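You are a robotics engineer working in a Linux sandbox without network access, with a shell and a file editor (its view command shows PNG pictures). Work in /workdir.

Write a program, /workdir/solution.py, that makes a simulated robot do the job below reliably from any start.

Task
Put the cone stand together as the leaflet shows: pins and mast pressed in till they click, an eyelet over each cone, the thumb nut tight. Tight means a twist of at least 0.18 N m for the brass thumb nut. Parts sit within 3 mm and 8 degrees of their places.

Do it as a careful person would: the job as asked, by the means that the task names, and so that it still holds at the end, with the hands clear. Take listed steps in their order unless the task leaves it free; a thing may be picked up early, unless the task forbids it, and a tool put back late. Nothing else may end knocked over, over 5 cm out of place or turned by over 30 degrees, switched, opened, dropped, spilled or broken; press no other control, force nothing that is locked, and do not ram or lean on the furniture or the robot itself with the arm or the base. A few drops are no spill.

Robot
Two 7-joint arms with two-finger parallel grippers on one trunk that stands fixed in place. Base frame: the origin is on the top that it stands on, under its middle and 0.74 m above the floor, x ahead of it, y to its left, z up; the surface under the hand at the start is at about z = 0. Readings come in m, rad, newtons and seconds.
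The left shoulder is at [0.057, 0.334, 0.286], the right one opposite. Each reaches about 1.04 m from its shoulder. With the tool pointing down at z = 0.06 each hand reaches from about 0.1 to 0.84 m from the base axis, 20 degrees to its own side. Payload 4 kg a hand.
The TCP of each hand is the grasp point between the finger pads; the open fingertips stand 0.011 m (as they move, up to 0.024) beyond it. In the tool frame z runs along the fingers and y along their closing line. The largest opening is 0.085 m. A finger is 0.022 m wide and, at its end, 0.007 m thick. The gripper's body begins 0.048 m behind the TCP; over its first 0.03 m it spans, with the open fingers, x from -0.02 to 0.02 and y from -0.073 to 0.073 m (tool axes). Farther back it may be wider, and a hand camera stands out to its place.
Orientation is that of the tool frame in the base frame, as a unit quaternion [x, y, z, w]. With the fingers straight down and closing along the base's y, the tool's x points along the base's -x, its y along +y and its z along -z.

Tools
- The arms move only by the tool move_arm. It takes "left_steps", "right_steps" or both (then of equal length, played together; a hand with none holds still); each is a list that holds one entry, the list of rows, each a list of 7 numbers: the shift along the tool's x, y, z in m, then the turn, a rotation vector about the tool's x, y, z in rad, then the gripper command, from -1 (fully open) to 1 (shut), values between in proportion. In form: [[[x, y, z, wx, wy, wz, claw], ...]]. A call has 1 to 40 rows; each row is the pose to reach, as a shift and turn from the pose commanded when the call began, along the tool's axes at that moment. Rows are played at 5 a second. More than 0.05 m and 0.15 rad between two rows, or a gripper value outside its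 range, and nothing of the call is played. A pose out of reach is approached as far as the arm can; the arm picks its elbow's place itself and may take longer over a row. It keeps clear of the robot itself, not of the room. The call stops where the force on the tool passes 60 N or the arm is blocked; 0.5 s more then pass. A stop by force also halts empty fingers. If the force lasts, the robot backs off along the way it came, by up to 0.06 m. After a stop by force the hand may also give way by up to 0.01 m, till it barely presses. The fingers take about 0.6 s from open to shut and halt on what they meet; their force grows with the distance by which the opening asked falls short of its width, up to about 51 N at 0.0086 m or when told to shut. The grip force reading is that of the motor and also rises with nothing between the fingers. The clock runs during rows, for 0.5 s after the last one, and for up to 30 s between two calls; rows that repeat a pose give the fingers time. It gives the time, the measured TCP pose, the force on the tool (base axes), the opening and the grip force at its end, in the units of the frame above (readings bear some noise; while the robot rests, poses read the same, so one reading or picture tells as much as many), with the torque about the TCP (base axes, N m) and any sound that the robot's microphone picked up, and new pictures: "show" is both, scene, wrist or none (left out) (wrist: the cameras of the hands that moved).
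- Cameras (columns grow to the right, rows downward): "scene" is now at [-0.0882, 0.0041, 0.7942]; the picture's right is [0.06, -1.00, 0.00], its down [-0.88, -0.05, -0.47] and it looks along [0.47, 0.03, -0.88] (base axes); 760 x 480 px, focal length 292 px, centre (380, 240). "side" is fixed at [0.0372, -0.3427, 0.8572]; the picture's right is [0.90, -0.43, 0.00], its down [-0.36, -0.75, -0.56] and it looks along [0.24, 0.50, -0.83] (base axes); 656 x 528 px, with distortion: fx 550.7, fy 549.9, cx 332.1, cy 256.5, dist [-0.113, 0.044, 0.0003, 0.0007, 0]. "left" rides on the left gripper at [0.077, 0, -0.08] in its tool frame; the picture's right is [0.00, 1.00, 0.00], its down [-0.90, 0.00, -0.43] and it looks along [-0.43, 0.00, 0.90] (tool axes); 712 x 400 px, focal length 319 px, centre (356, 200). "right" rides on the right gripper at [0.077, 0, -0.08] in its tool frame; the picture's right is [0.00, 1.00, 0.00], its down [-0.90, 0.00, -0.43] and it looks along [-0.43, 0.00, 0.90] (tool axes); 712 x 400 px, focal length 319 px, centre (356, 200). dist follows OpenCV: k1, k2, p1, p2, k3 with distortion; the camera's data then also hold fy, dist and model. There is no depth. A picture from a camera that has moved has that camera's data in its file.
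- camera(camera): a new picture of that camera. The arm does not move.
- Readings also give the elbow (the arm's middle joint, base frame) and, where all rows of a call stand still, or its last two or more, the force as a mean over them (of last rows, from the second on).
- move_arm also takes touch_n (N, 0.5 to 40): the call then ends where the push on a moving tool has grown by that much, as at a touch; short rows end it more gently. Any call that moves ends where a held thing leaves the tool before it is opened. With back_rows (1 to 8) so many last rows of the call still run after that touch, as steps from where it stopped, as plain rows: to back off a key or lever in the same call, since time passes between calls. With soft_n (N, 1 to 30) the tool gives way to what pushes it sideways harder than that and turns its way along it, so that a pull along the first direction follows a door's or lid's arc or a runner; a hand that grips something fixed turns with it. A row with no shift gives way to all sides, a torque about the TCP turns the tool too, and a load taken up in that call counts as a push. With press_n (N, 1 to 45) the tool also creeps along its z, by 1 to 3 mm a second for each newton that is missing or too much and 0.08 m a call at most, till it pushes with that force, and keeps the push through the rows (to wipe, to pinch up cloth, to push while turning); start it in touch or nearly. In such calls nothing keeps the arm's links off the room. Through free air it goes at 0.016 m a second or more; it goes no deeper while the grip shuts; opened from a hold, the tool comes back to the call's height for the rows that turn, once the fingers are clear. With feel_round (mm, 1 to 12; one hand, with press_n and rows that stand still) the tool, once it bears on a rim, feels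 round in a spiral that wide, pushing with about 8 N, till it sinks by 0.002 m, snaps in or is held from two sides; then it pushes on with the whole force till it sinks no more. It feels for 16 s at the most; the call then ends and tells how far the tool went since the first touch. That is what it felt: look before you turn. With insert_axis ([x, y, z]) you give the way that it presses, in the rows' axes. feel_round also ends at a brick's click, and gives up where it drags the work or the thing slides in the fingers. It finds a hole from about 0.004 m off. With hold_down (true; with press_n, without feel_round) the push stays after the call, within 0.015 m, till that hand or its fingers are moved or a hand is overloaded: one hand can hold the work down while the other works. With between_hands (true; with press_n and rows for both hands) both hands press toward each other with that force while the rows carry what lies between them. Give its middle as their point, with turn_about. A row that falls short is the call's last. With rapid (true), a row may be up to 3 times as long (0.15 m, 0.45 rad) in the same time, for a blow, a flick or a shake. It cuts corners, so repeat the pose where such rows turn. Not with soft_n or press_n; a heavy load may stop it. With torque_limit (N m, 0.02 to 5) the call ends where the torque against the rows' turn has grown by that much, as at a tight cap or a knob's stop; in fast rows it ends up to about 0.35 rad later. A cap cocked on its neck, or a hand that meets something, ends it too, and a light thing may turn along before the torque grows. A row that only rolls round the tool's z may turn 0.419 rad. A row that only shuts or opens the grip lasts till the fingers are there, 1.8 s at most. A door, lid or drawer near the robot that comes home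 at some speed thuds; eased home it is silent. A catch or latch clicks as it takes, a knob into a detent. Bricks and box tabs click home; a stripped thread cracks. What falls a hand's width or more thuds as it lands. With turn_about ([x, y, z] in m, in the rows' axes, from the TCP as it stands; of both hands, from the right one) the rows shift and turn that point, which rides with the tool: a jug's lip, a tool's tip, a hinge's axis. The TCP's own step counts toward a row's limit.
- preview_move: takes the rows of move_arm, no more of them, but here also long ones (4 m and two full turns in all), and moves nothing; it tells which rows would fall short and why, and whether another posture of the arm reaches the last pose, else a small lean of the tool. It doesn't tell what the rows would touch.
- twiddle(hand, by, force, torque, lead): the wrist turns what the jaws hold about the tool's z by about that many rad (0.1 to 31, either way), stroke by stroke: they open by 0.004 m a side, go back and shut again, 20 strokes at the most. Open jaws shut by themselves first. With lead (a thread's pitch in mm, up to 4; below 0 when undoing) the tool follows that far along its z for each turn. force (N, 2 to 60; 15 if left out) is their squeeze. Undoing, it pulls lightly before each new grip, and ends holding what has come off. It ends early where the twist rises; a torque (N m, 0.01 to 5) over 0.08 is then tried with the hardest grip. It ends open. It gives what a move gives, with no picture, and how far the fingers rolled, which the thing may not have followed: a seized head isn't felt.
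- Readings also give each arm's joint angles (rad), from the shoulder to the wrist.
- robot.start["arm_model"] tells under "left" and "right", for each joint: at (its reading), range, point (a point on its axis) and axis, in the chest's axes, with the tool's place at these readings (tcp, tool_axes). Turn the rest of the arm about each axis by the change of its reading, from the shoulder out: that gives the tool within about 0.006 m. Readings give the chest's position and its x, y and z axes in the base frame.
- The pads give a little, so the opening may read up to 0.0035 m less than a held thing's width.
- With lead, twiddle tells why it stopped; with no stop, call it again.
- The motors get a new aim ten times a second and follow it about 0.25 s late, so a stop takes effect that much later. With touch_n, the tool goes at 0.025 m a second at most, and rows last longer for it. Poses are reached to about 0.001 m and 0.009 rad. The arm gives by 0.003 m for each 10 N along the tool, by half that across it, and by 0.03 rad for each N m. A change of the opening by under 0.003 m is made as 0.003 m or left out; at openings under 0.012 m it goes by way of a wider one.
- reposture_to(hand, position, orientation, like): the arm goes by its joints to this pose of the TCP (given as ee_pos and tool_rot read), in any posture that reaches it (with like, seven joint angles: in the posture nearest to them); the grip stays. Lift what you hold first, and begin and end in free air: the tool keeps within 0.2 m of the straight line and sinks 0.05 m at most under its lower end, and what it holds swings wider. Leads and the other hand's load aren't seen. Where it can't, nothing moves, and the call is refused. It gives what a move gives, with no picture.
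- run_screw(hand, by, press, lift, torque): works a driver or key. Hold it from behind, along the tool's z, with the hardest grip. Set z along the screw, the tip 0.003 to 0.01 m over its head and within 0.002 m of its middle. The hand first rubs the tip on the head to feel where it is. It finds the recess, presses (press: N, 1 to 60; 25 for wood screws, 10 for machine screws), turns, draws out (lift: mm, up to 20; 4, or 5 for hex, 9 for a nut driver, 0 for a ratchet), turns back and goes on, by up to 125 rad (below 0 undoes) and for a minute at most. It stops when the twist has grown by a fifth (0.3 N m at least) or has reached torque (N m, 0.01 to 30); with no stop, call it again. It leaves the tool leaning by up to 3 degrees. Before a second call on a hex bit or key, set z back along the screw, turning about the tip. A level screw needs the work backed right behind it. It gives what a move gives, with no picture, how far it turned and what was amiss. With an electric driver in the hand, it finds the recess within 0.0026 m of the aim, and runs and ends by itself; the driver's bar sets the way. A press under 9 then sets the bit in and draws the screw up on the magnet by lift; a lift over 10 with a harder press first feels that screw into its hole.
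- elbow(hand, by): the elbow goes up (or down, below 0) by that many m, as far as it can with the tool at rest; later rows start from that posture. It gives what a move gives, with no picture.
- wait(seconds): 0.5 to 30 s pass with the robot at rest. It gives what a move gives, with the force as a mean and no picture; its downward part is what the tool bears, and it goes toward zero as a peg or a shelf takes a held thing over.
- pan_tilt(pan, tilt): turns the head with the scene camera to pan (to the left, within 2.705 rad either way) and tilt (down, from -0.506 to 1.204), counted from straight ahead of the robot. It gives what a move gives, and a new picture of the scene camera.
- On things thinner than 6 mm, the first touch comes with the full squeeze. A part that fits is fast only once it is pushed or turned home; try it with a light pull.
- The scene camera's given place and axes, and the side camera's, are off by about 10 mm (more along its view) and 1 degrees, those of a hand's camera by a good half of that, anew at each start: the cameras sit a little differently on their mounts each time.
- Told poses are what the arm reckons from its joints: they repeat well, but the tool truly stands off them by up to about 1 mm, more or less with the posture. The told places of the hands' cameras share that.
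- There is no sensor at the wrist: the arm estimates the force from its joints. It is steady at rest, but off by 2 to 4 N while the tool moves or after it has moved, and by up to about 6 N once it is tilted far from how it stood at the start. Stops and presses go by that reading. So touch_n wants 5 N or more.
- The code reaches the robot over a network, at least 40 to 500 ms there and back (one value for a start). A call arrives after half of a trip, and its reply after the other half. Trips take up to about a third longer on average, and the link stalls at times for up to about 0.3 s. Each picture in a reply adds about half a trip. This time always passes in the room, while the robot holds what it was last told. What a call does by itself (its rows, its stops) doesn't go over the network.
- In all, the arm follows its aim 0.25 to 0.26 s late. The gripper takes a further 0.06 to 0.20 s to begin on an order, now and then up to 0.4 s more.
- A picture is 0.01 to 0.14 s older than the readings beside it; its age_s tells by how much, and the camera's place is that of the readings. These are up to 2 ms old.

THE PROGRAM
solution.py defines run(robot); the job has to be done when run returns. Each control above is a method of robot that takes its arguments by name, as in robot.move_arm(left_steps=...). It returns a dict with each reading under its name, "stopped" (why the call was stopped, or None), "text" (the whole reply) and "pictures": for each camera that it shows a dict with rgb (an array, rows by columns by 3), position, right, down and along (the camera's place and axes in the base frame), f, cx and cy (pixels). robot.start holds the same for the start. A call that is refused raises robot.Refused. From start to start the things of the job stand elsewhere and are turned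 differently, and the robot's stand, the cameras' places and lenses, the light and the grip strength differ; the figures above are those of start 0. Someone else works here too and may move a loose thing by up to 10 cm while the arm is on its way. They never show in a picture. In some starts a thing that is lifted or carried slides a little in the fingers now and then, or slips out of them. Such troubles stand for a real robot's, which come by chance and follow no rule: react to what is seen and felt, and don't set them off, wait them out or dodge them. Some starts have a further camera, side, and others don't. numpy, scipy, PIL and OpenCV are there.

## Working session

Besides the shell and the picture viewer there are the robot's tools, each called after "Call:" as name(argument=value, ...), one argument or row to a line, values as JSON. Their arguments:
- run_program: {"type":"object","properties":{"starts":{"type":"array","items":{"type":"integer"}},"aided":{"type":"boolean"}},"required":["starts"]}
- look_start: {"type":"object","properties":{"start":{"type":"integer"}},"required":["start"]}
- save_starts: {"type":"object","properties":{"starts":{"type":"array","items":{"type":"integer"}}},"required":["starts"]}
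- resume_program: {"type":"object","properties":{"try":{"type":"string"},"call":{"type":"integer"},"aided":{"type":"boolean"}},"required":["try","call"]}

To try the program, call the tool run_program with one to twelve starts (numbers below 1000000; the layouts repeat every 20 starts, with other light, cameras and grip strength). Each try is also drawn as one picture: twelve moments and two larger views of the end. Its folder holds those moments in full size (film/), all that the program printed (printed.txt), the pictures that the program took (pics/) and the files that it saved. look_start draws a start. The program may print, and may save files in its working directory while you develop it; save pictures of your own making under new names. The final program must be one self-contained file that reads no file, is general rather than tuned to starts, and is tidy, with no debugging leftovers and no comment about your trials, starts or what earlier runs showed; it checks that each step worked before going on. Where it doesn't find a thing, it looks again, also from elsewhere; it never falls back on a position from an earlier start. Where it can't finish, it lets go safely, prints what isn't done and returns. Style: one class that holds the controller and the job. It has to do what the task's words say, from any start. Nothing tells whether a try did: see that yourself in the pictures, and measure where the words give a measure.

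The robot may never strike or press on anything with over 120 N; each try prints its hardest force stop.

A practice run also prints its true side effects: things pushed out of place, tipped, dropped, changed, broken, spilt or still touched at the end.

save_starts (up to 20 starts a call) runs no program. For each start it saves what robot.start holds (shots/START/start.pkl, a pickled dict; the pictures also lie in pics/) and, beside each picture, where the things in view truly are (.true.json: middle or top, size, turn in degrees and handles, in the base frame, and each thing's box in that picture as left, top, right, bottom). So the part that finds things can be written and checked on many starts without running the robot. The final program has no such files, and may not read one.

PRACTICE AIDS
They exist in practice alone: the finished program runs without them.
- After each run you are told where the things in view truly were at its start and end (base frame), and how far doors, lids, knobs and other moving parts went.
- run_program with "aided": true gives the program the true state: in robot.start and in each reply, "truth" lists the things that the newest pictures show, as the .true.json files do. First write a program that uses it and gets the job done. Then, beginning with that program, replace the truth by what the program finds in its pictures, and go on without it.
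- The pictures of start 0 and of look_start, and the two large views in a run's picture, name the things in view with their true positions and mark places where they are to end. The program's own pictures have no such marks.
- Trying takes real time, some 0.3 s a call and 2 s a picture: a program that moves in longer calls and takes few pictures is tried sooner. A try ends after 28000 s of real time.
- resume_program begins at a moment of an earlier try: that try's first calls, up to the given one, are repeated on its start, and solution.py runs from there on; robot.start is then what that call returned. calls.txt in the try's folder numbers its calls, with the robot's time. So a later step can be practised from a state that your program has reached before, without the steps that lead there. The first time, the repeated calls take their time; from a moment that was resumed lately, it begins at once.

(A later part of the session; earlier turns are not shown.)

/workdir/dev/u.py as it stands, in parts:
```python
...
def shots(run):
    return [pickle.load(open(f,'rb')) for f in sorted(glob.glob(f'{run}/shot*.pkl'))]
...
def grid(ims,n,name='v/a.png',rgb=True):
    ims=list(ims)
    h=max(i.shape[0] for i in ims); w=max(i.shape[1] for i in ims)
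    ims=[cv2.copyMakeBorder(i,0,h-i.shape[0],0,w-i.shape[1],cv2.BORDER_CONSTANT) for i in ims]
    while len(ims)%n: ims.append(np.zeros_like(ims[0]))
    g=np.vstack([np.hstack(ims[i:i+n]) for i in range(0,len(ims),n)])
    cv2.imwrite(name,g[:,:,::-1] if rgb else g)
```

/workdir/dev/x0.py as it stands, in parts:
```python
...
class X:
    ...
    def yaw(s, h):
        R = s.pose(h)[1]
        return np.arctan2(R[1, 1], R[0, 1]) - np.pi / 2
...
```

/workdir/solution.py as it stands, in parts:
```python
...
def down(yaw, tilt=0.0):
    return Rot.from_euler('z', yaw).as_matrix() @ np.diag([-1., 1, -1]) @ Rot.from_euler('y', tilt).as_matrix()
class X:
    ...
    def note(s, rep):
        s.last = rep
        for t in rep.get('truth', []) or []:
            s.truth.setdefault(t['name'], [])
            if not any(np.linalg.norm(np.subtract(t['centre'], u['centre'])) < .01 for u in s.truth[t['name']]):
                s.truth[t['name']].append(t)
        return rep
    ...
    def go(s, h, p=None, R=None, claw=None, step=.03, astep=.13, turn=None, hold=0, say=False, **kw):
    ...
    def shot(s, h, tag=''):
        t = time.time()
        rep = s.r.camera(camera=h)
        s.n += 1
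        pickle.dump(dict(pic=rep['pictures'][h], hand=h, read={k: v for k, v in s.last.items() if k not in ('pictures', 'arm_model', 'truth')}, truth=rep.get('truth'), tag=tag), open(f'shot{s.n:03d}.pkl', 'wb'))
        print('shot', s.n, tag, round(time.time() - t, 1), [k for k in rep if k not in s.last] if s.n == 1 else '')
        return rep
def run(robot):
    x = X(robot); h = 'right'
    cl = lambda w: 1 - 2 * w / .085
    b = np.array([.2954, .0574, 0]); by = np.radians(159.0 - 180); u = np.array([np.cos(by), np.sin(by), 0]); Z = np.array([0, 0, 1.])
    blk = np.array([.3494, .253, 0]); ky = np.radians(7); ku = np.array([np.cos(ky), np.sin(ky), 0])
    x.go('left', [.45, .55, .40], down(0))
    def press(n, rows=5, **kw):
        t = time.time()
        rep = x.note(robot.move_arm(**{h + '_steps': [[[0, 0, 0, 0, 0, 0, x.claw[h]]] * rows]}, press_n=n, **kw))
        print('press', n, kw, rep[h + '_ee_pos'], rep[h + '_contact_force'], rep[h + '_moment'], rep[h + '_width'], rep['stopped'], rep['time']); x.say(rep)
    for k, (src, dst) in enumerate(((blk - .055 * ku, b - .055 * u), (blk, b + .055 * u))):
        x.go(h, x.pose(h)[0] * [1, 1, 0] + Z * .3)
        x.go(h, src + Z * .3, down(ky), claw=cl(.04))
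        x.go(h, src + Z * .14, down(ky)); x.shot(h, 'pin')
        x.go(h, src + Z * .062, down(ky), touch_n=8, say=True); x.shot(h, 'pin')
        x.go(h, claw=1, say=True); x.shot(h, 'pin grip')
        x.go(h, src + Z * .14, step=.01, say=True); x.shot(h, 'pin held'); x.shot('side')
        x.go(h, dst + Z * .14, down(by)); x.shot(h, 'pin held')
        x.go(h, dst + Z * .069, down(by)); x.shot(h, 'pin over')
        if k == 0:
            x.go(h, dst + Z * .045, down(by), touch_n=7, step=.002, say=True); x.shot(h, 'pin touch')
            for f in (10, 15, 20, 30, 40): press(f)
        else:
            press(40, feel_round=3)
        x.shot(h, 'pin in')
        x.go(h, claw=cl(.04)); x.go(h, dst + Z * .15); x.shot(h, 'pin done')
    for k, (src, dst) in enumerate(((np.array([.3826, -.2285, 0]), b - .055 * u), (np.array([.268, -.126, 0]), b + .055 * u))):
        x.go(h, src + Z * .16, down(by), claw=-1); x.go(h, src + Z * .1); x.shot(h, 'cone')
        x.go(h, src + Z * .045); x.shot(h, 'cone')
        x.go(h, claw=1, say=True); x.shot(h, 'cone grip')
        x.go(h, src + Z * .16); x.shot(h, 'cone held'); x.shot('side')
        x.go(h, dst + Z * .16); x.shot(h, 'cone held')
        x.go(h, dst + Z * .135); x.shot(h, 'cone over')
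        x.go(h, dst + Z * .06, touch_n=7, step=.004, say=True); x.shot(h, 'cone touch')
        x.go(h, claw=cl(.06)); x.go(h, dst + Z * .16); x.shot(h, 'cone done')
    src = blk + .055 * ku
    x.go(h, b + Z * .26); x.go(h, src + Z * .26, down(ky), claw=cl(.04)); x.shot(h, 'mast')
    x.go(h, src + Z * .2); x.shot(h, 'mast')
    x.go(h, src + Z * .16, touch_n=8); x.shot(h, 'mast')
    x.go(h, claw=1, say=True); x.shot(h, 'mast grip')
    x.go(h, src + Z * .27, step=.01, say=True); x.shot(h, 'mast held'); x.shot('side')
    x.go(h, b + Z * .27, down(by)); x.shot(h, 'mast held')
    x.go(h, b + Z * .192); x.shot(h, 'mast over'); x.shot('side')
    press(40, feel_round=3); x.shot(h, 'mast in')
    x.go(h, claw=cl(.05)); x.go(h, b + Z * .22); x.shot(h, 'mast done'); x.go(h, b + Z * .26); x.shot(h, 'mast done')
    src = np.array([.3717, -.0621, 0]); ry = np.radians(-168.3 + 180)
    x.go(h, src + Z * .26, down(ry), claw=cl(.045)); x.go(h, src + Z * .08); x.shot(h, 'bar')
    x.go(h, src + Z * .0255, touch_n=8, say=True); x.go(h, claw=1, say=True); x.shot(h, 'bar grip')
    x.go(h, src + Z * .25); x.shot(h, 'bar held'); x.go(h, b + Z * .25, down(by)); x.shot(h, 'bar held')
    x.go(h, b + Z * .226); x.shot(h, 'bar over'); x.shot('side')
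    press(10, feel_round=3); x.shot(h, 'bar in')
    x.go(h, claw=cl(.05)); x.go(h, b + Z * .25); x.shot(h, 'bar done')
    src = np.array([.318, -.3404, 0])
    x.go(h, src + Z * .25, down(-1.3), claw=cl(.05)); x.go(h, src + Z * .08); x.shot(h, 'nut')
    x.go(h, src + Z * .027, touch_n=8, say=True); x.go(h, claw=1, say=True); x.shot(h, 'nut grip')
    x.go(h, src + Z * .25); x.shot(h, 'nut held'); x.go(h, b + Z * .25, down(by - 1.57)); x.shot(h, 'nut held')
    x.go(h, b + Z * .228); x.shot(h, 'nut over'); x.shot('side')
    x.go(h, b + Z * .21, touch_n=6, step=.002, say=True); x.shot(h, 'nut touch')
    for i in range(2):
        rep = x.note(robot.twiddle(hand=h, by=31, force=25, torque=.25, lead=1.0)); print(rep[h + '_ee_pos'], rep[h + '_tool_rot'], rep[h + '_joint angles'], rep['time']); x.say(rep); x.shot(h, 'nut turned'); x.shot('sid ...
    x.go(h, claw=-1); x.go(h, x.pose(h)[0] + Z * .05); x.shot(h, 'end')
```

Call:
run_program(
  starts=[3],
  aided=true,
)

```text
start 3: the program ran to its end; ended at 360 s after 151 calls; force stops 0; side effects: none; picture: runs/004_start3/film.png
truly, at the start (base frame, m): cone stand base middle [0.296, 0.057, 0.018], turned 159.0 degrees; red thread cone middle [0.383, -0.228, 0.033], turned 2.0 degrees; gold thread cone middle [0.268, -0.126, 0.033], turned 73.0 degrees; thread guide bar middle [0.372, -0.062, 0.005], turned -168.0 degrees; spool pin middle [0.295, 0.246, 0.057], turned 97.0 degrees; spool pin middle [0.349, 0.253, 0.057], turned 97.0 degrees; square mast middle [0.404, 0.26, 0.101], turned -83.0 degrees; brass thumb nut middle [0.318, -0.341, 0.009], turned 83.0 degrees; blue large triangle patch middle [0.506, 0.54, 0.01], turned -88.0 degrees; blue large triangle patch middle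 [0.426, 0.52, 0.01], turned -88.0 degrees; cone stand leaflet middle [0.576, 0.017, 0.133], turned -86.0 degrees; yellow large triangle patch middle [0.341, 0.55, 0.01], turned -93.0 degrees; parts block middle [0.349, 0.253, 0.016], turned 7.0 degrees; yellow large triangle patch middle [0.426, 0.65, 0.01], turned -93.0 degrees; red small triangle patch middle [0.261, 0.496, 0.01], turned -90.0 degrees; red small triangle patch middle [0.261, 0.581, 0.01], turned -90.0 degrees
truly, at the end (base frame, m): cone stand base middle [0.295, 0.057, 0.018], turned 160.0 degrees; red thread cone middle [0.244, 0.077, 0.059], turned 1.0 degrees; gold thread cone middle [0.347, 0.037, 0.059], turned 73.0 degrees; thread guide bar middle [0.295, 0.057, 0.187], turned 157.0 degrees; spool pin middle [0.243, 0.076, 0.048], turned 70.0 degrees; square mast middle [0.295, 0.057, 0.105], turned -112.0 degrees; brass thumb nut middle [0.295, 0.057, 0.201], turned -165.0 degrees; parts block middle [0.348, 0.253, 0.016], turned 7.0 degrees; cone stand leaflet middle [0.576, 0.017, 0.133], turned -86.0 degrees; blue large triangle patch middle [0.426, 0.52, 0.01], turned -88.0 degrees; blue large triangle patch middle [0.506, 0.54, 0.01], turned -88.0 degrees; yellow large triangle patch middle [0.426, 0.65, 0.01], turned -93.0 degrees; yellow large triangle patch middle [0.341, 0.55, 0.01], turned -93.0 degrees; red small triangle patch middle [0.346, 0.666, 0.01], turned -90.0 degrees; red small triangle patch middle [0.261, 0.581, 0.01], turned -90.0 degrees; red small triangle patch middle [0.261, 0.496, 0.01], turned -90.0 degrees
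2.457, 0.855, 0.213, 1.018] w 0.05 0.0 F [1.4, 0.5, 1.0] [-0.22, 0.05, -0.03] None t 214.0 1.4
   >> right joints allow a turn about the tool's z of: [6.283, -2.618]
right to [ 0.3184 -0.3403  0.0267] err [ 0.  -0.6  0.4] [0.   0.   0.16] q [-0.276, 0.562, -0.304, 2.457, 0.857, 0.213, 1.018] w 0.0249 42.4 F [1.7, 0.6, 0.5] [-0.2, 0.12, -0.05] None t 216.1 1.3
   >> right joints allow a turn about the tool's z of: [6.283, -2.618]
shot 59 nut grip 0.5 
right to [ 0.318  -0.3404  0.25  ] err [-0.4  0.3  0.2] [-0.07 -0.09 -0.16] q [-1.073, -0.049, -0.969, 2.082, -0.045, 1.087, 1.97] w 0.0249 42.4 F [0.6, 0.8, -2.3] [-0.2, 0.1, -0.07] None t 218.8 1.8
shot 60 nut held 0.5 
right to [0.2954 0.0574 0.25  ] err [ 1.2  0.5 -0.3] [ 0.38 -0.15  0.02] q [0.504, 0.515, -0.806, 1.536, 0.384, 1.25, -0.161] w 0.0249 42.8 F [1.7, 0.6, -1.2] [-0.19, 0.16, 0.0] None t 222.9 3.0
shot 61 nut held 0.5 
right to [0.2954 0.0574 0.228 ] err [-0.8 -0.5 -0.1] [-0.48  0.09 -0.  ] q [0.504, 0.545, -0.817, 1.578, 0.419, 1.204, -0.197] w 0.0249 43.0 F [0.9, 1.3, -0.4] [-0.17, 0.25, 0.0] None t 224.2 0.9
shot 62 nut over 0.7 
shot 63  1.0 
right to [0.2954 0.0574 0.21  ] err [-0.3 -0.4 14. ] [0. 0. 0.] q [0.506, 0.548, -0.813, 1.583, 0.422, 1.196, -0.199] w 0.0249 42.8 F [-0.1, 1.4, -0.1] [-0.19, 0.01, 0.02] stopped in row 4 (right hand): the force on the tool changed by as much as was asked; the commanded pose now lies on the row's line, as far along as the tool got t 226.3 2.6
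   >> right joints allow a turn about the tool's z of: [3.316, -3.84] | stopped in row 4 (right hand): the force on the tool changed by as much as was asked; the commanded pose now lies on the row's line, as far along as the tool got
shot 64 nut touch 0.9 
[0.2956, 0.0563, 0.223] [-0.632, 0.775, -0.004, 0.007] [1.18, 0.41, 0.216, 1.627, -0.084, 1.105, -2.716] 290.7
   >> fingers rolled: 15.533 | strokes: 6
shot 65 nut turned 0.8 
shot 66  1.0 
[0.294, 0.0566, 0.2202] [-0.245, 0.969, -0.003, 0.001] [1.768, 0.667, 1.246, 1.642, -0.644, 1.314, -3.06] 356.2
   >> fingers rolled: 13.439 | strokes: 5
shot 67 nut turned 0.8 
shot 68  0.7 
right to [0.294  0.0566 0.2202] err [0. 0. 0.] [0. 0. 0.] q [1.768, 0.667, 1.246, 1.642, -0.644, 1.314, -3.06] w 0.0851 0.2 F [1.8, 1.7, -0.5] [-0.35, 0.23, 0.13] None t 358.3 0.6
right to [0.294  0.0566 0.2702] err [0.1 0.1 0.5] [0.11 0.03 0.  ] q [1.806, 0.656, 1.368, 1.541, -0.639, 1.468, -3.061] w 0.0851 0.0 F [1.0, 0.9, -1.9] [-0.23, 0.03, -0.11] None t 359.4 0.5
shot 69 end 0.5
```

```bash
cd /workdir; grep -v '^shot' runs/004_start3/printed.txt | sed -e 's/q \[[^]]*\] //' -e "s/right joints allow a turn about the tool's z of: \[[^]]*\]//" | grep -B1 -E '>>.{8,}|^press' | cut -c1-330
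```

```text
right to [0.2441 0.0771 0.045 ] err [ 0.7  0.1 15.4] [-0.11  0.02  0.13] w 0.008 43.0 F [2.2, 1.1, -1.6] [-0.09, 0.23, 0.08] stopped in row 7 (right hand): the force on the tool changed by as much as was asked; the commanded pose now lies on the row's line, as far along as the tool got t 24.9 1.7
   >>  | stopped in row 7 (right hand): the force on the tool changed by as much as was asked; the commanded pose now lies on the row's line, as far along as the tool got
press 10 {} [0.2448, 0.0771, 0.0584] [0.9, -2.2, 10.1] [-0.22, 0.27, 0.12] 0.008 None 27.0
   >> 
press 15 {} [0.2447, 0.0775, 0.0576] [0.0, -3.2, 15.1] [-0.35, 0.19, 0.16] 0.008 None 28.7
   >> 
press 20 {} [0.2447, 0.0771, 0.0534] [-0.4, -3.4, 20.0] [-0.19, 0.21, -0.01] 0.008 None 30.4
   >>  | heard: snap
press 30 {} [0.2447, 0.0771, 0.0534] [-1.8, -6.4, 30.5] [-0.24, 0.2, -0.03] 0.008 None 32.2
   >> 
press 40 {} [0.2448, 0.0774, 0.0505] [-1.5, -9.8, 40.7] [-0.21, 0.31, 0.13] 0.008 None 33.9
--
right to [0.3494 0.253  0.062 ] err [ 0.6  1.  48. ] [ 0.01 -0.23 -0.  ] w 0.0405 0.0 F [0.3, 0.2, -1.1] [0.06, 0.07, -0.05] stopped in row 2 (right hand): the force on the tool changed by as much as was asked; the commanded pose now lies on the row's line, as far along as the tool got t 47.6 1.5
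   >>  | stopped in row 2 (right hand): the force on the tool changed by as much as was asked; the commanded pose now lies on the row's line, as far along as the tool got
--
right to [0.3467 0.0377 0.069 ] err [ 1.8 -0.4 13.4] [-0.23  0.04 -0.09] w 0.008 43.0 F [-1.5, -6.8, 29.1] [-0.35, 0.28, 0.08] None t 55.7 1.3
press 40 {'feel_round': 3} [0.3482, 0.0382, 0.0821] [0.6, -6.4, 9.3] [-0.37, 0.17, -0.03] 0.008 None 73.0
   >>  | the right tool went since the first touch: [-0.0003, 0.001, -0.0003]
--
right to [0.2441 0.0771 0.06  ] err [ 0.1 -0.6 11.3] [0. 0. 0.] w 0.034 43.3 F [0.4, -0.1, 1.1] [-0.16, 0.16, 0.23] stopped in row 19 (right hand): the force on the tool changed by as much as was asked; the commanded pose now lies on the row's line, as far along as the tool got t 96.0 5.3
   >>  | stopped in row 19 (right hand): the force on the tool changed by as much as was asked; the commanded pose now lies on the row's line, as far along as the tool got
--
right to [0.3467 0.0377 0.06  ] err [ 0.4 -0.2 12. ] [-0.11  0.02 -0.  ] w 0.0344 42.3 F [1.4, 0.8, 0.8] [-0.17, 0.18, 0.17] stopped in row 18 (right hand): the force on the tool changed by as much as was asked; the commanded pose now lies on the row's line, as far along as the tool got t 117.8 5.4
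   >>  | stopped in row 18 (right hand): the force on the tool changed by as much as was asked; the commanded pose now lies on the row's line, as far along as the tool got
--
right to [0.404  0.2597 0.27  ] err [ -1.5  -1.  -16.5] [ 0.14 -0.34  0.11] w 0.012 42.8 F [1.3, 0.4, -1.6] [-0.07, 0.13, -0.07] None t 137.0 2.7
   >> right hand out of reach, approached as far as the arm can: row 11 (row 11: joint 4 at its end (1 is at the shoulder); short by 0.006 m and 0.0 rad) | 
--
right to [0.2954 0.0574 0.192 ] err [-0.6  1.4 -0.3] [ 0.32 -0.18  0.22] w 0.012 42.5 F [1.7, -0.1, -0.4] [-0.2, 0.25, 0.16] None t 142.3 1.2
press 40 {'feel_round': 3} [0.2937, 0.0591, 0.163] [1.5, -3.9, 8.5] [-0.24, 0.08, -0.07] 0.012 None 162.1
   >>  | the right tool went since the first touch: [-0.0011, 0.0008, -0.0003]
--
right to [0.2954 0.0574 0.226 ] err [-0.3 -0.4 -0.5] [0.02 0.11 0.11] w 0.0199 43.6 F [1.6, -0.1, 0.3] [-0.09, 0.15, 0.1] None t 182.5 0.9
press 10 {'feel_round': 3} [0.2981, 0.0575, 0.2085] [0.2, -0.2, 7.3] [-0.13, 0.12, 0.01] 0.0199 None 201.6
   >>  | the right tool went since the first touch: [0.0026, 0.0, 0.0001]
--
right to [0.2954 0.0574 0.21  ] err [-0.3 -0.4 14. ] [0. 0. 0.] w 0.0249 42.8 F [-0.1, 1.4, -0.1] [-0.19, 0.01, 0.02] stopped in row 4 (right hand): the force on the tool changed by as much as was asked; the commanded pose now lies on the row's line, as far along as the tool got t 226.3 2.6
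   >>  | stopped in row 4 (right hand): the force on the tool changed by as much as was asked; the commanded pose now lies on the row's line, as far along as the tool got
[0.2956, 0.0563, 0.223] [-0.632, 0.775, -0.004, 0.007] [1.18, 0.41, 0.216, 1.627, -0.084, 1.105, -2.716] 290.7
   >> fingers rolled: 15.533 | strokes: 6
[0.294, 0.0566, 0.2202] [-0.245, 0.969, -0.003, 0.001] [1.768, 0.667, 1.246, 1.642, -0.644, 1.314, -3.06] 356.2
   >> fingers rolled: 13.439 | strokes: 5
```

View /workdir/runs/004_start3/film.png

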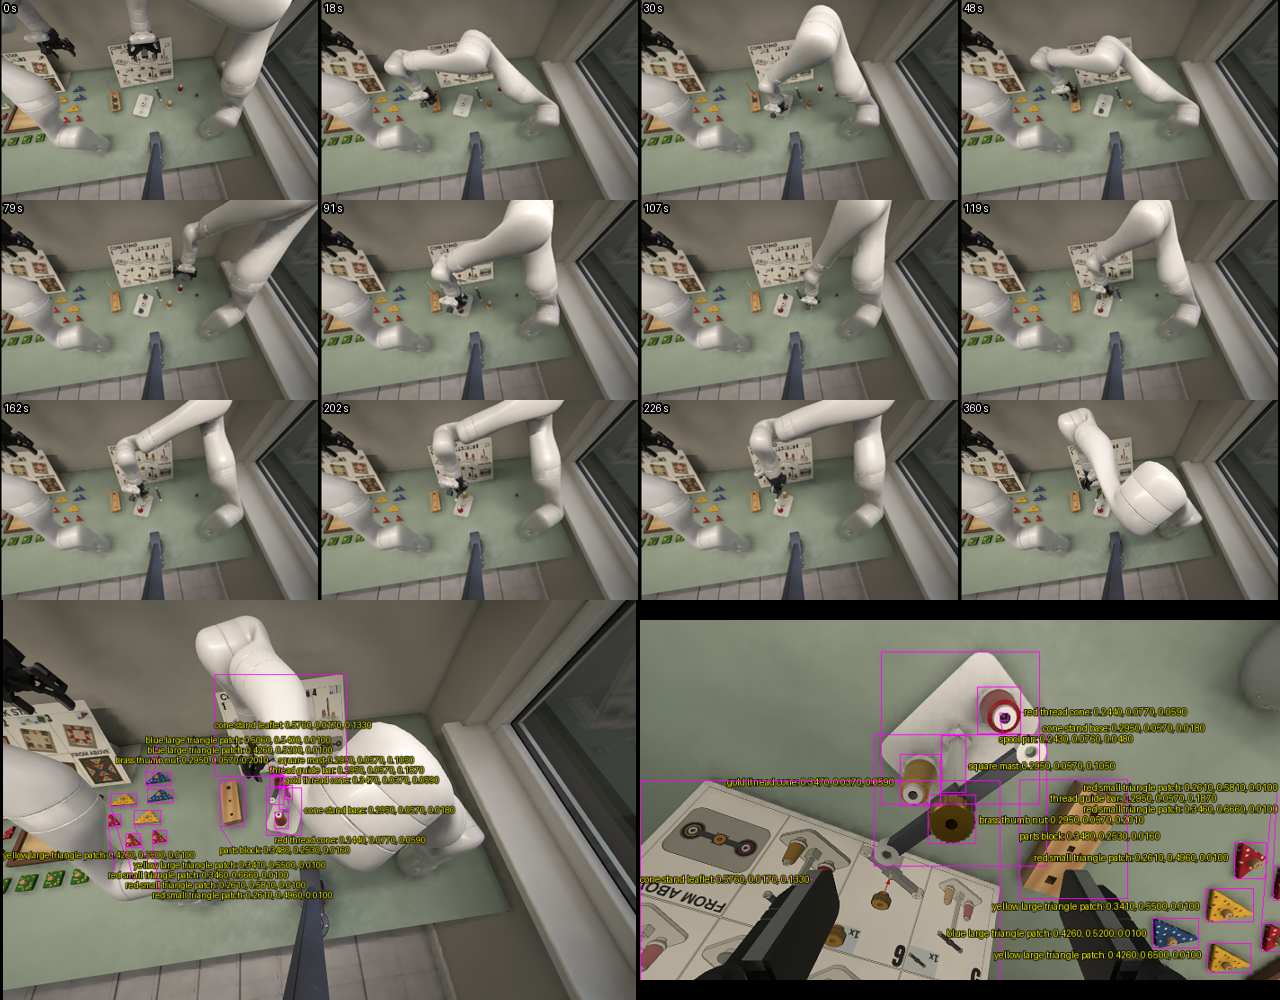

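```bash
cd /workdir; python3 -c "
from dev.u import *
S=shots('runs/004_start3'); I=lambda i:S[i-1]['pic']['rgb']
print([(i+1,s['tag']) for i,s in enumerate(S)])
c=lambda i:I(i)[:,156:556]
grid([c(i) for i in (1,3,4,7,10,22,24,27,38,39,41,44,46,47,52,55,57,58,61,62)],5)
"
```

```text
[(1, 'pin'), (2, 'pin'), (3, 'pin grip'), (4, 'pin held'), (5, ''), (6, 'pin held'), (7, 'pin over'), (8, 'pin touch'), (9, 'pin in'), (10, 'pin done'), (11, 'pin'), (12, 'pin'), (13, 'pin grip'), (14, 'pin held'), (15, ''), (16, 'pin held'), (17, 'pin over'), (18, 'pin in'), (19, 'pin done'), (20, 'cone'), (21, 'cone'), (22, 'cone grip'), (23, 'cone held'), (24, ''), (25, 'cone held'), (26, 'cone over'), (27, 'cone touch'), (28, 'cone done'), (29, 'cone'), (30, 'cone'), (31, 'cone grip'), (32, 'cone held'), (33, ''), (34, 'cone held'), (35, 'cone over'), (36, 'cone touch'), (37, 'cone done'), (38, 'mast'), (39, 'mast'), (40, 'mast'), (41, 'mast grip'), (42, 'mast held'), (43, ''), (44, 'mast held'), (45, 'mast over'), (46, ''), (47, 'mast in'), (48, 'mast done'), (49, 'mast done'), (50, 'bar'), (51, 'bar grip'), (52, 'bar held'), (53, 'bar held'), (54, 'bar over'), (55, ''), (56, 'bar in'), (57, 'bar done'), (58, 'nut'), (59, 'nut grip'), (60, 'nut held'), (61, 'nut held'), (62, 'nut over'), (63, ''), (64, 'nut touch'), (65, 'nut turned'), (66, ''), (67, 'nut turned'), (68, ''), (69, 'end')]
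```

View /workdir/v/a.png

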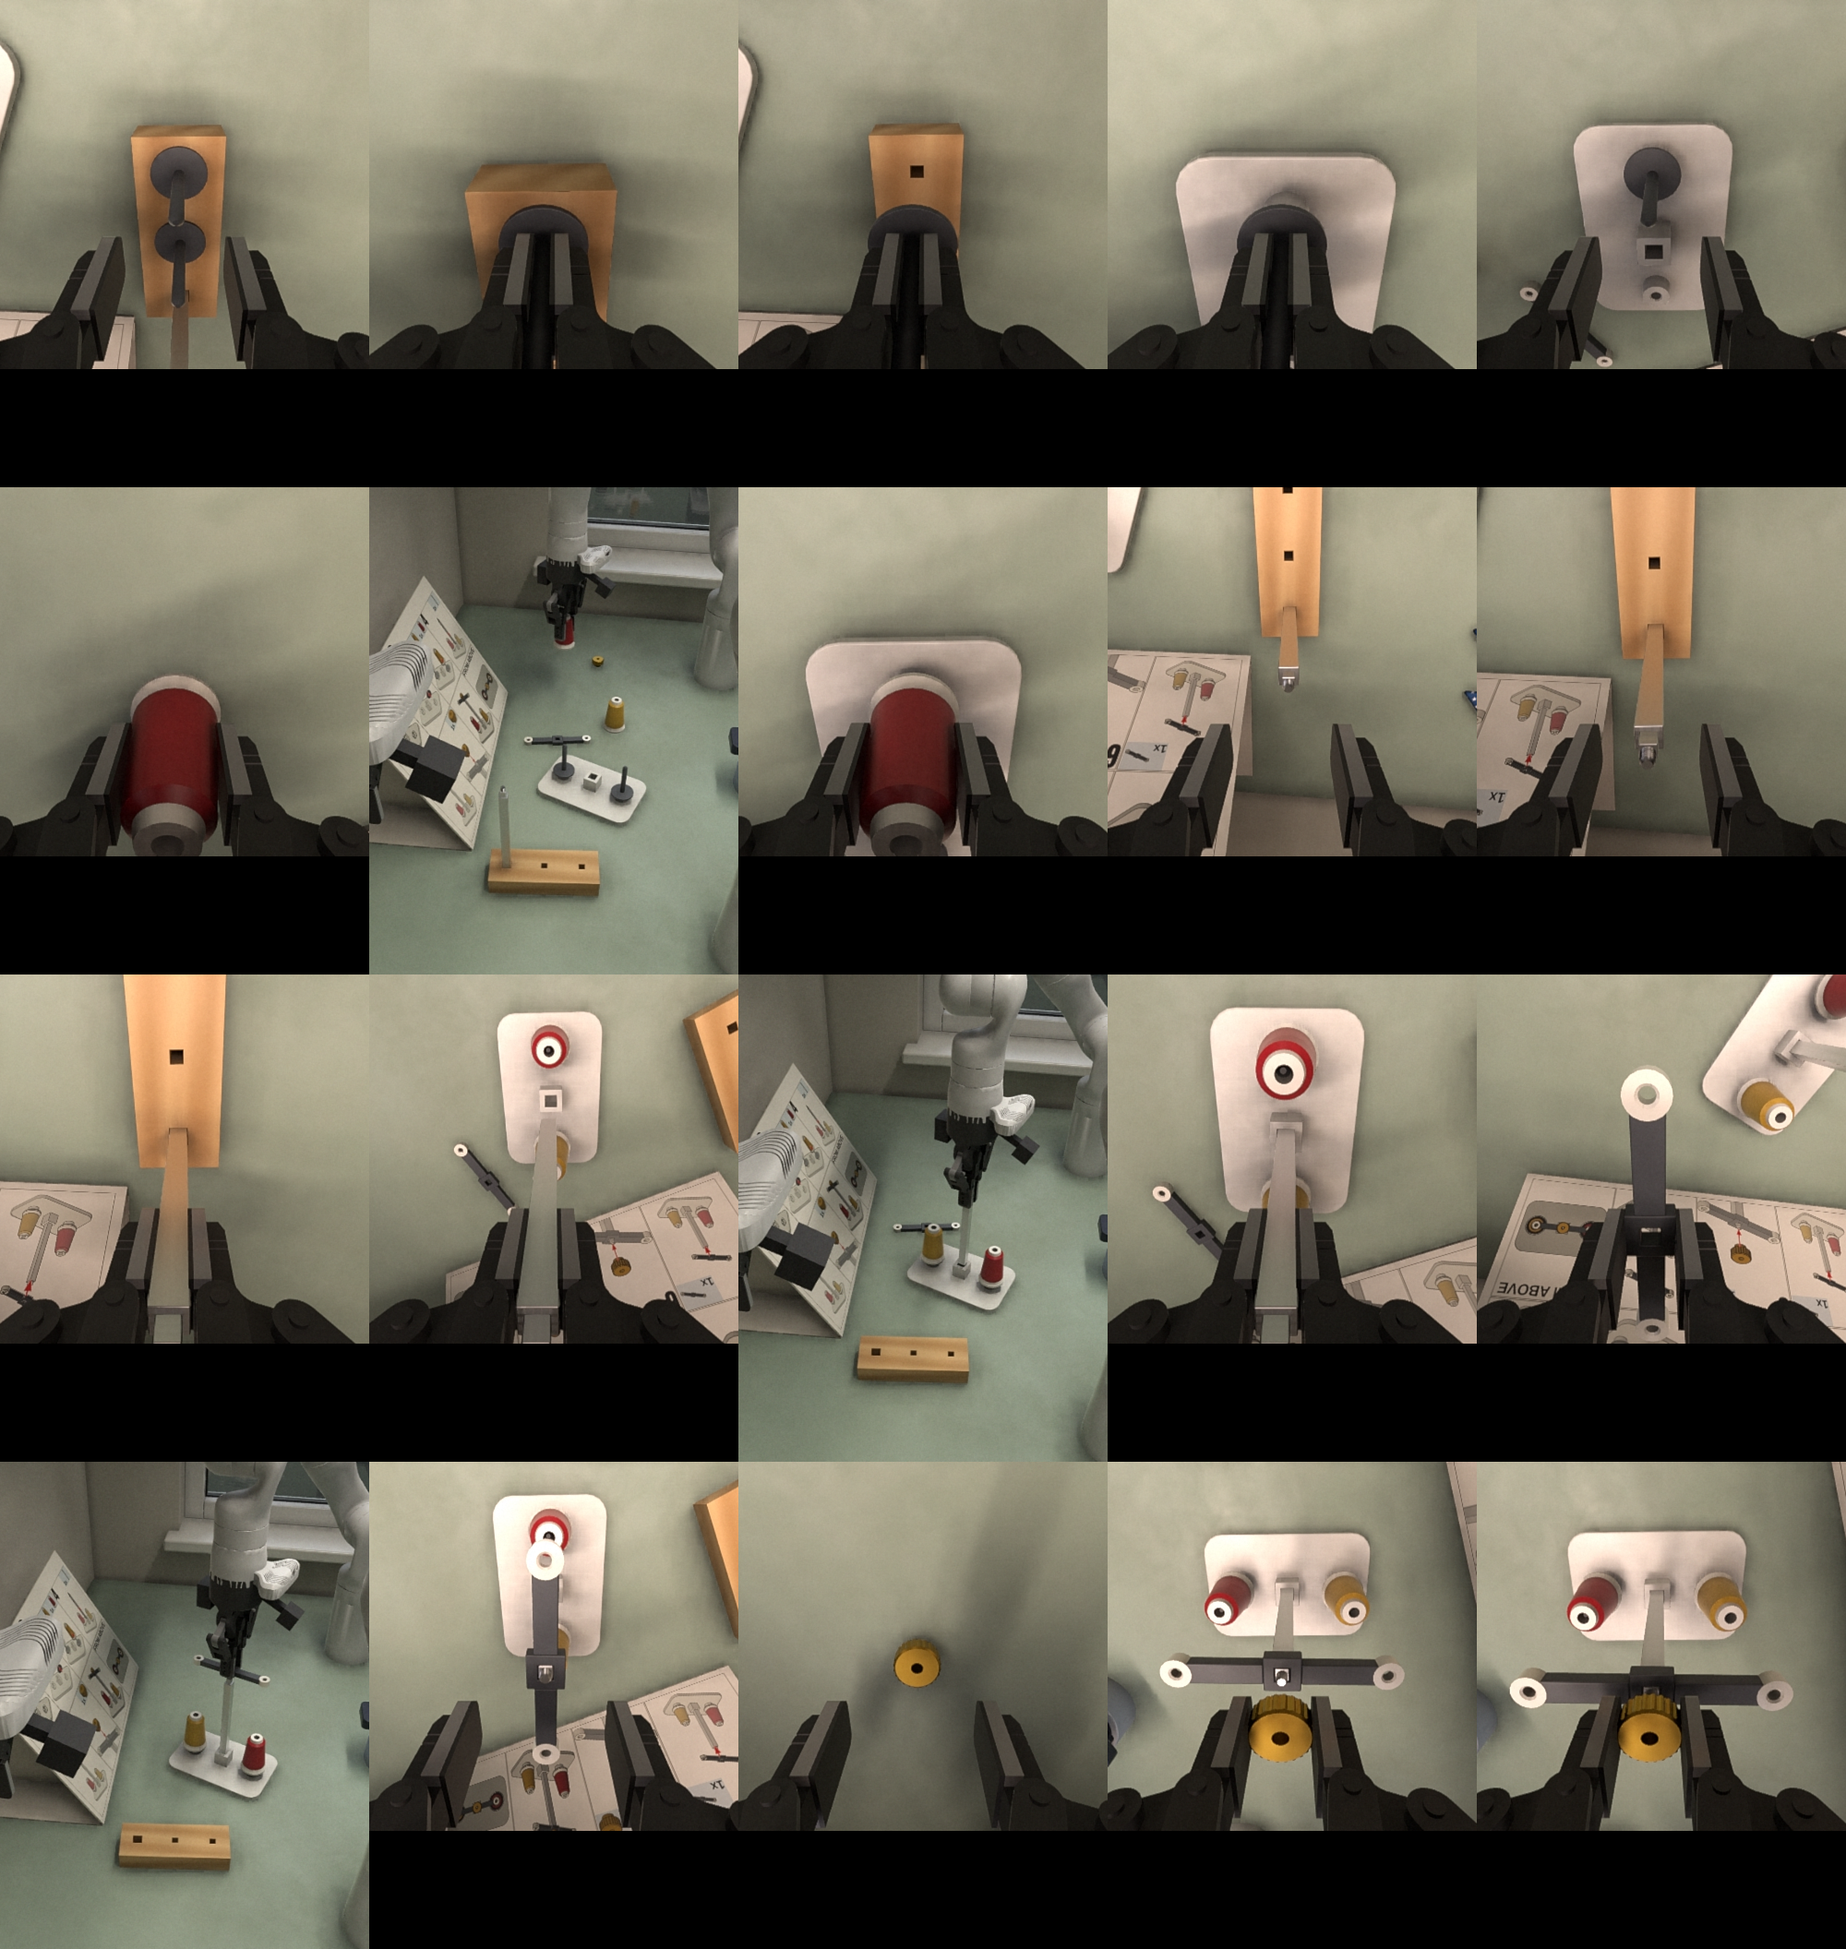

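```bash
cd /workdir; python3 - <<'E'
s=open('solution.py').read()
s=s.replace("x.go(h, src + Z * .062, down(ky), touch_n=8, say=True)","x.go(h, src + Z * .062, down(ky))")
s=s.replace("            press(40, feel_round=3)\n","            press(40); press(40)\n")
s=s.replace("x.go(h, src + Z * .16, touch_n=8)","x.go(h, src + Z * .16)")
s=s.replace("press(40, feel_round=3); x.shot(h, 'mast in')","[press(f) for f in (6, 6, 10, 15, 20, 25, 30, 35, 40, 45)]; x.shot(h, 'mast in')")
s=s.replace("press(10, feel_round=3); x.shot(h, 'bar in')","[press(f) for f in (6, 6, 10)]; x.shot(h, 'bar in')")
s=s.replace("src + Z * .0255, touch_n=8, say=True","src + Z * .0255, say=True").replace("src + Z * .027, touch_n=8, say=True","src + Z * .031, say=True")
s=s.replace("x.go(h, b + Z * .228)","x.go(h, b + Z * .232)")
s=s.replace("for i in range(2):\n        rep = x.note(robot.twiddle","for i in range(4):\n        rep = x.note(robot.twiddle")
s=s.replace("x.shot(h, 'nut turned'); x.shot('side')","x.shot(h, 'nut turned'); print([(t['centre'], t['yaw']) for t in robot.camera(camera='side')['truth'] if 'nut' in t['name'] or 'base' in t['name']], rep['text'])")
s=s.replace("x.go('left', [.45, .55, .40], down(0))","""x.go('left', [.45, .55, .40], down(0))
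    x.go(h, [.3, -.05, .25]); x.shot('side'); x.shot('scene')
    x.go(h, R=down(-1.57)); x.shot('side'); x.shot('scene')
    x.go(h, R=down(-3.1)); x.shot('side'); x.shot('scene')
    x.go(h, R=down(-1.57)); x.go(h, R=down(0))""")
open('solution.py','w').write(s)
E
cp solution.py dev/x_assembly.py
```

```text
(no output)
```

Call:
run_program(
  starts=[3],
  aided=true,
)

```text
start 3: the program ran to its end; ended at 415 s after 180 calls; force stops 0; side effects: none; picture: runs/005_start3/film.png
truly, at the start (base frame, m): cone stand base middle [0.296, 0.057, 0.018], turned 159.0 degrees; red thread cone middle [0.383, -0.228, 0.033], turned 2.0 degrees; gold thread cone middle [0.268, -0.126, 0.033], turned 73.0 degrees; thread guide bar middle [0.372, -0.062, 0.005], turned -168.0 degrees; spool pin middle [0.295, 0.246, 0.057], turned 97.0 degrees; spool pin middle [0.349, 0.253, 0.057], turned 97.0 degrees; square mast middle [0.404, 0.26, 0.101], turned -83.0 degrees; brass thumb nut middle [0.318, -0.341, 0.009], turned 83.0 degrees; blue large triangle patch middle [0.506, 0.54, 0.01], turned -88.0 degrees; blue large triangle patch middle [0.426, 0.52, 0.01], turned -88.0 degrees; cone stand leaflet middle [0.576, 0.017, 0.133], turned -86.0 degrees; yellow large triangle patch middle [0.341, 0.55, 0.01], turned -93.0 degrees; parts block middle [0.349, 0.253, 0.016], turned 7.0 degrees; yellow large triangle patch middle [0.426, 0.65, 0.01], turned -93.0 degrees; red small triangle patch middle [0.261, 0.496, 0.01], turned -90.0 degrees; red small triangle patch middle [0.261, 0.581, 0.01], turned -90.0 degrees
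truly, at the end (base frame, m): cone stand base middle [0.295, 0.056, 0.018], turned 159.0 degrees; red thread cone middle [0.244, 0.077, 0.059], turned 1.0 degrees; gold thread cone middle [0.347, 0.037, 0.059], turned 73.0 degrees; thread guide bar middle [0.295, 0.056, 0.186], turned 159.0 degrees; spool pin middle [0.346, 0.036, 0.048], turned 69.0 degrees; square mast middle [0.295, 0.056, 0.104], turned -111.0 degrees; brass thumb nut middle [0.295, 0.056, 0.199], turned 55.0 degrees; parts block middle [0.349, 0.253, 0.016], turned 7.0 degrees; cone stand leaflet middle [0.576, 0.017, 0.133], turned -86.0 degrees; blue large triangle patch middle [0.426, 0.52, 0.01], turned -88.0 degrees; blue large triangle patch middle [0.506, 0.54, 0.01], turned -88.0 degrees; yellow large triangle patch middle [0.426, 0.65, 0.01], turned -93.0 degrees; yellow large triangle patch middle [0.341, 0.55, 0.01], turned -93.0 degrees; red small triangle patch middle [0.346, 0.666, 0.01], turned -90.0 degrees; red small triangle patch middle [0.261, 0.581, 0.01], turned -90.0 degrees; red small triangle patch middle [0.261, 0.496, 0.01], turned -90.0 degrees
.4]
left_tool_rot: [0.0, 1.0, 0.0, 0.0]
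left_contact_force: [-1.5, 0.8, -0.7]
left_mean force: [-1.55, 0.83, -0.71]
left_moment: [-0.19, -0.08, -0.05]
left_width: 0.0851
left_grasp_force: 0.1
left_joint angles: [-0.108, 0.351, 0.646, 1.183, -0.209, 1.67, -2.44]
left_elbow: [0.2071, 0.3531, 0.6801]
right_ee_pos: [0.2952, 0.056, 0.2224]
right_tool_rot: [0.903, -0.429, -0.001, -0.001]
right_contact_force: [1.3, -0.6, 0.0]
right_mean force: [1.3, -0.57, -0.01]
right_moment: [-0.05, 0.14, 0.01]
right_width: 0.038
right_grasp_force: 0.1
right_joint angles: [-1.386, -0.913, -1.562, 1.588, -0.916, 1.569, -1.052]
right_elbow: [-0.0129, -0.0012, 0.5378]
chest position: [0.0002, -0.0, 0.2859]
chest axes: [[1.0, 0.0, 0.0], [0.0, 1.0, 0.0], [0.0, 0.0, 1.0]]
head pan, tilt: [-0.127, 1.093]
fingers rolled: 8.308
strokes: 5
stopped: the twist at the wrist rose to the torque asked for
[0.2951, 0.0562, 0.2223] [0.882, -0.472, 0.0, -0.001] [-1.382, -0.929, -1.541, 1.588, -0.93, 1.583, -1.138] 411.3
   >> fingers rolled: 0.017 | strokes: 2 | stopped: the twist at the wrist rose to the torque asked for
shot 74 nut turned 0.5 
[([0.295, 0.056, 0.018], 159.0), ([0.295, 0.056, 0.199], 55.0)] time: 411.3
left_ee_pos: [0.4496, 0.5498, 0.4]
left_tool_rot: [0.0, 1.0, 0.0, 0.0]
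left_contact_force: [-1.6, 0.8, -0.7]
left_mean force: [-1.58, 0.82, -0.73]
left_moment: [-0.19, -0.11, -0.05]
left_width: 0.0851
left_grasp_force: 0.0
left_joint angles: [-0.108, 0.351, 0.646, 1.183, -0.209, 1.67, -2.44]
left_elbow: [0.2071, 0.3531, 0.6801]
right_ee_pos: [0.2951, 0.0562, 0.2223]
right_tool_rot: [0.882, -0.472, 0.0, -0.001]
right_contact_force: [1.0, 0.3, 0.8]
right_mean force: [0.91, 0.31, 0.92]
right_moment: [-0.1, 0.05, 0.13]
right_width: 0.0376
right_grasp_force: 0.1
right_joint angles: [-1.382, -0.929, -1.541, 1.588, -0.93, 1.583, -1.138]
right_elbow: [-0.015, 0.0019, 0.5331]
chest position: [0.0002, -0.0, 0.2859]
chest axes: [[1.0, 0.0, 0.0], [0.0, 1.0, 0.0], [0.0, 0.0, 1.0]]
head pan, tilt: [-0.127, 1.093]
fingers rolled: 0.017
strokes: 2
stopped: the twist at the wrist rose to the torque asked for
right to [0.2951 0.0562 0.2223] err [ 0.   0.  -0.1] [0. 0. 0.] q [-1.382, -0.929, -1.541, 1.588, -0.93, 1.583, -1.138] w 0.0847 0.1 F [0.9, 0.2, 0.9] [-0.09, 0.04, 0.12] None t 413.3 0.7
right to [0.2951 0.0562 0.2722] err [ 0.  -0.1 -0.4] [0. 0. 0.] q [-1.386, -0.867, -1.503, 1.487, -0.874, 1.676, -1.187] w 0.0847 0.1 F [0.6, 1.1, -0.2] [-0.26, 0.01, -0.19] None t 414.6 0.6
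shot 75 end 0.5
```

```bash
cd /workdir; grep -v '^shot' runs/005_start3/printed.txt | sed -e 's/q \[[^]]*\] //' -e "s/right joints allow a turn about the tool's z of: \[[^]]*\]//" | grep -E '>>.{8,}|^press|^\[' | cut -c1-230; grep -n twiddle runs/005_start3/calls.txt
```

```text
   >>  | stopped in row 8 (right hand): the force on the tool changed by as much as was asked; the commanded pose now lies on the row's line, as far along as the tool got
press 10 {} [0.2443, 0.0773, 0.0573] [-0.2, -0.6, 9.3] [-0.14, 0.12, 0.0] 0.008 None 39.6
press 15 {} [0.2443, 0.0773, 0.057] [-1.0, -2.0, 15.0] [-0.23, 0.12, -0.01] 0.008 None 41.3
press 20 {} [0.2442, 0.0773, 0.0528] [-1.4, -2.7, 17.9] [-0.35, -0.05, 0.08] 0.008 None 43.0
   >>  | heard: snap
press 30 {} [0.2441, 0.0773, 0.0528] [-2.8, -6.4, 30.6] [-0.44, -0.05, 0.08] 0.008 None 44.8
press 40 {} [0.244, 0.0775, 0.0503] [-4.0, -9.1, 41.5] [-0.54, 0.07, 0.07] 0.008 None 46.5
press 40 {} [0.3465, 0.0377, 0.0525] [-5.1, -6.5, 28.5] [-0.09, -0.01, 0.08] 0.008 None 70.2
   >>  | heard: snap
press 40 {} [0.3464, 0.0377, 0.0504] [-6.8, -8.9, 40.5] [-0.19, 0.21, 0.13] 0.008 None 71.9
   >>  | stopped in row 18 (right hand): the force on the tool changed by as much as was asked; the commanded pose now lies on the row's line, as far along as the tool got
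   >>  | stopped in row 19 (right hand): the force on the tool changed by as much as was asked; the commanded pose now lies on the row's line, as far along as the tool got
   >> right hand out of reach, approached as far as the arm can: row 11 (row 11: joint 4 at its end (1 is at the shoulder); short by 0.007 m and 0.0 rad) | 
press 6 {} [0.2957, 0.0571, 0.1804] [0.5, -1.0, -1.2] [-0.17, 0.13, 0.12] 0.012 None 143.6
press 6 {} [0.2956, 0.0572, 0.1724] [0.3, -1.3, 4.8] [-0.43, 0.3, 0.19] 0.012 None 145.3
press 10 {} [0.2952, 0.0578, 0.1717] [-0.1, -2.2, 10.6] [-0.6, 0.29, 0.19] 0.012 None 147.0
press 15 {} [0.295, 0.0581, 0.171] [-0.4, -2.8, 14.1] [-0.7, 0.25, 0.15] 0.012 None 148.8
press 20 {} [0.295, 0.0585, 0.1708] [-1.8, -3.0, 20.9] [-0.85, 0.18, 0.18] 0.012 None 150.5
press 25 {} [0.2946, 0.0589, 0.1707] [-1.8, -3.7, 24.6] [-0.89, 0.3, 0.14] 0.012 None 152.2
press 30 {} [0.2934, 0.0595, 0.1638] [-2.7, -2.8, 18.4] [-0.73, 0.17, 0.09] 0.012 None 153.9
press 35 {} [0.2934, 0.0596, 0.1566] [-2.7, -5.0, 31.4] [-0.78, 0.4, 0.16] 0.012 None 155.7
press 40 {} [0.2923, 0.0582, 0.1483] [-6.6, -9.9, 38.2] [-0.86, 0.38, -0.04] 0.012 None 157.4
   >>  | heard: snap
press 45 {} [0.2923, 0.0583, 0.1483] [-6.9, -11.5, 44.3] [-0.89, 0.43, -0.05] 0.012 None 159.2
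press 6 {} [0.2951, 0.0573, 0.2167] [2.3, 0.1, 0.9] [-0.13, 0.17, 0.12] 0.0199 None 181.7
press 6 {} [0.2951, 0.0574, 0.2142] [1.6, -1.3, 7.4] [-0.18, 0.15, 0.12] 0.0199 None 183.4
press 10 {} [0.295, 0.0572, 0.2139] [1.3, -2.6, 11.3] [-0.21, 0.17, 0.12] 0.0199 None 185.1
   >>  | stopped in row 5 (right hand): the force on the tool changed by as much as was asked; the commanded pose now lies on the row's line, as far along as the tool got
[0.2952, 0.0562, 0.226] [-0.247, 0.969, -0.002, 0.002] [-1.398, -1.086, -1.333, 1.58, -1.068, 1.772, -2.693] 280.4
   >> fingers rolled: 16.424 | strokes: 6
[([0.295, 0.056, 0.018], 159.0), ([0.295, 0.056, 0.202], -175.0)] time: 280.4
[0.2957, 0.056, 0.2237] [-0.247, 0.969, 0.002, -0.001] [-1.41, -1.11, -1.307, 1.585, -1.096, 1.803, -2.67] 344.7
   >> fingers rolled: 12.566 | strokes: 5
[([0.295, 0.056, 0.018], 159.0), ([0.295, 0.056, 0.2], -174.0)] time: 344.7
[0.2952, 0.056, 0.2224] [0.903, -0.429, -0.001, -0.001] [-1.386, -0.913, -1.562, 1.588, -0.916, 1.569, -1.052] 398.5
   >> fingers rolled: 8.308 | strokes: 5 | stopped: the twist at the wrist rose to the torque asked for
[([0.295, 0.056, 0.018], 159.0), ([0.295, 0.056, 0.199], 51.0)] time: 398.5
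[0.2951, 0.0562, 0.2223] [0.882, -0.472, 0.0, -0.001] [-1.382, -0.929, -1.541, 1.588, -0.93, 1.583, -1.138] 411.3
   >> fingers rolled: 0.017 | strokes: 2 | stopped: the twist at the wrist rose to the torque asked for
[([0.295, 0.056, 0.018], 159.0), ([0.295, 0.056, 0.199], 55.0)] time: 411.3
166:166 280.4 s twiddle
169:169 344.7 s twiddle
172:172 398.5 s twiddle
175:175 411.3 s twiddle
```

```bash
cd /workdir; cat dev/x0.py > solution.py; cat >> solution.py <<'E'
def run(robot):
    x = X(robot); h = 'right'
    def tr():
        return [(t['centre'][2], t['yaw']) for t in robot.camera(camera='side')['truth'] if 'nut' in t['name'] or 'base' in t['name'] or 'bar' in t['name']]
    def roll(a, n=1, **kw):
        rep = x.note(robot.move_arm(right_steps=[[[0, 0, 0, 0, 0, a * min(i + 1, n) / n, 1] for i in range(n + 2)]], **kw))
        print(a, 'q7', rep['right_joint angles'][6], 'yaw %.1f' % np.degrees(x.yaw(h)), rep['right_moment'], rep['right_contact_force'], rep['right_grasp_force'], tr(), [l for l in rep['text'].split('\n') if 'heard' in l or 'stopped' in l])
    print(tr())
    roll(0); roll(0)
    for i in range(4): roll(.03)
    for i in range(12): roll(-.05)
    for i in range(30): roll(.05)
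E
```

```text
(no output)
```

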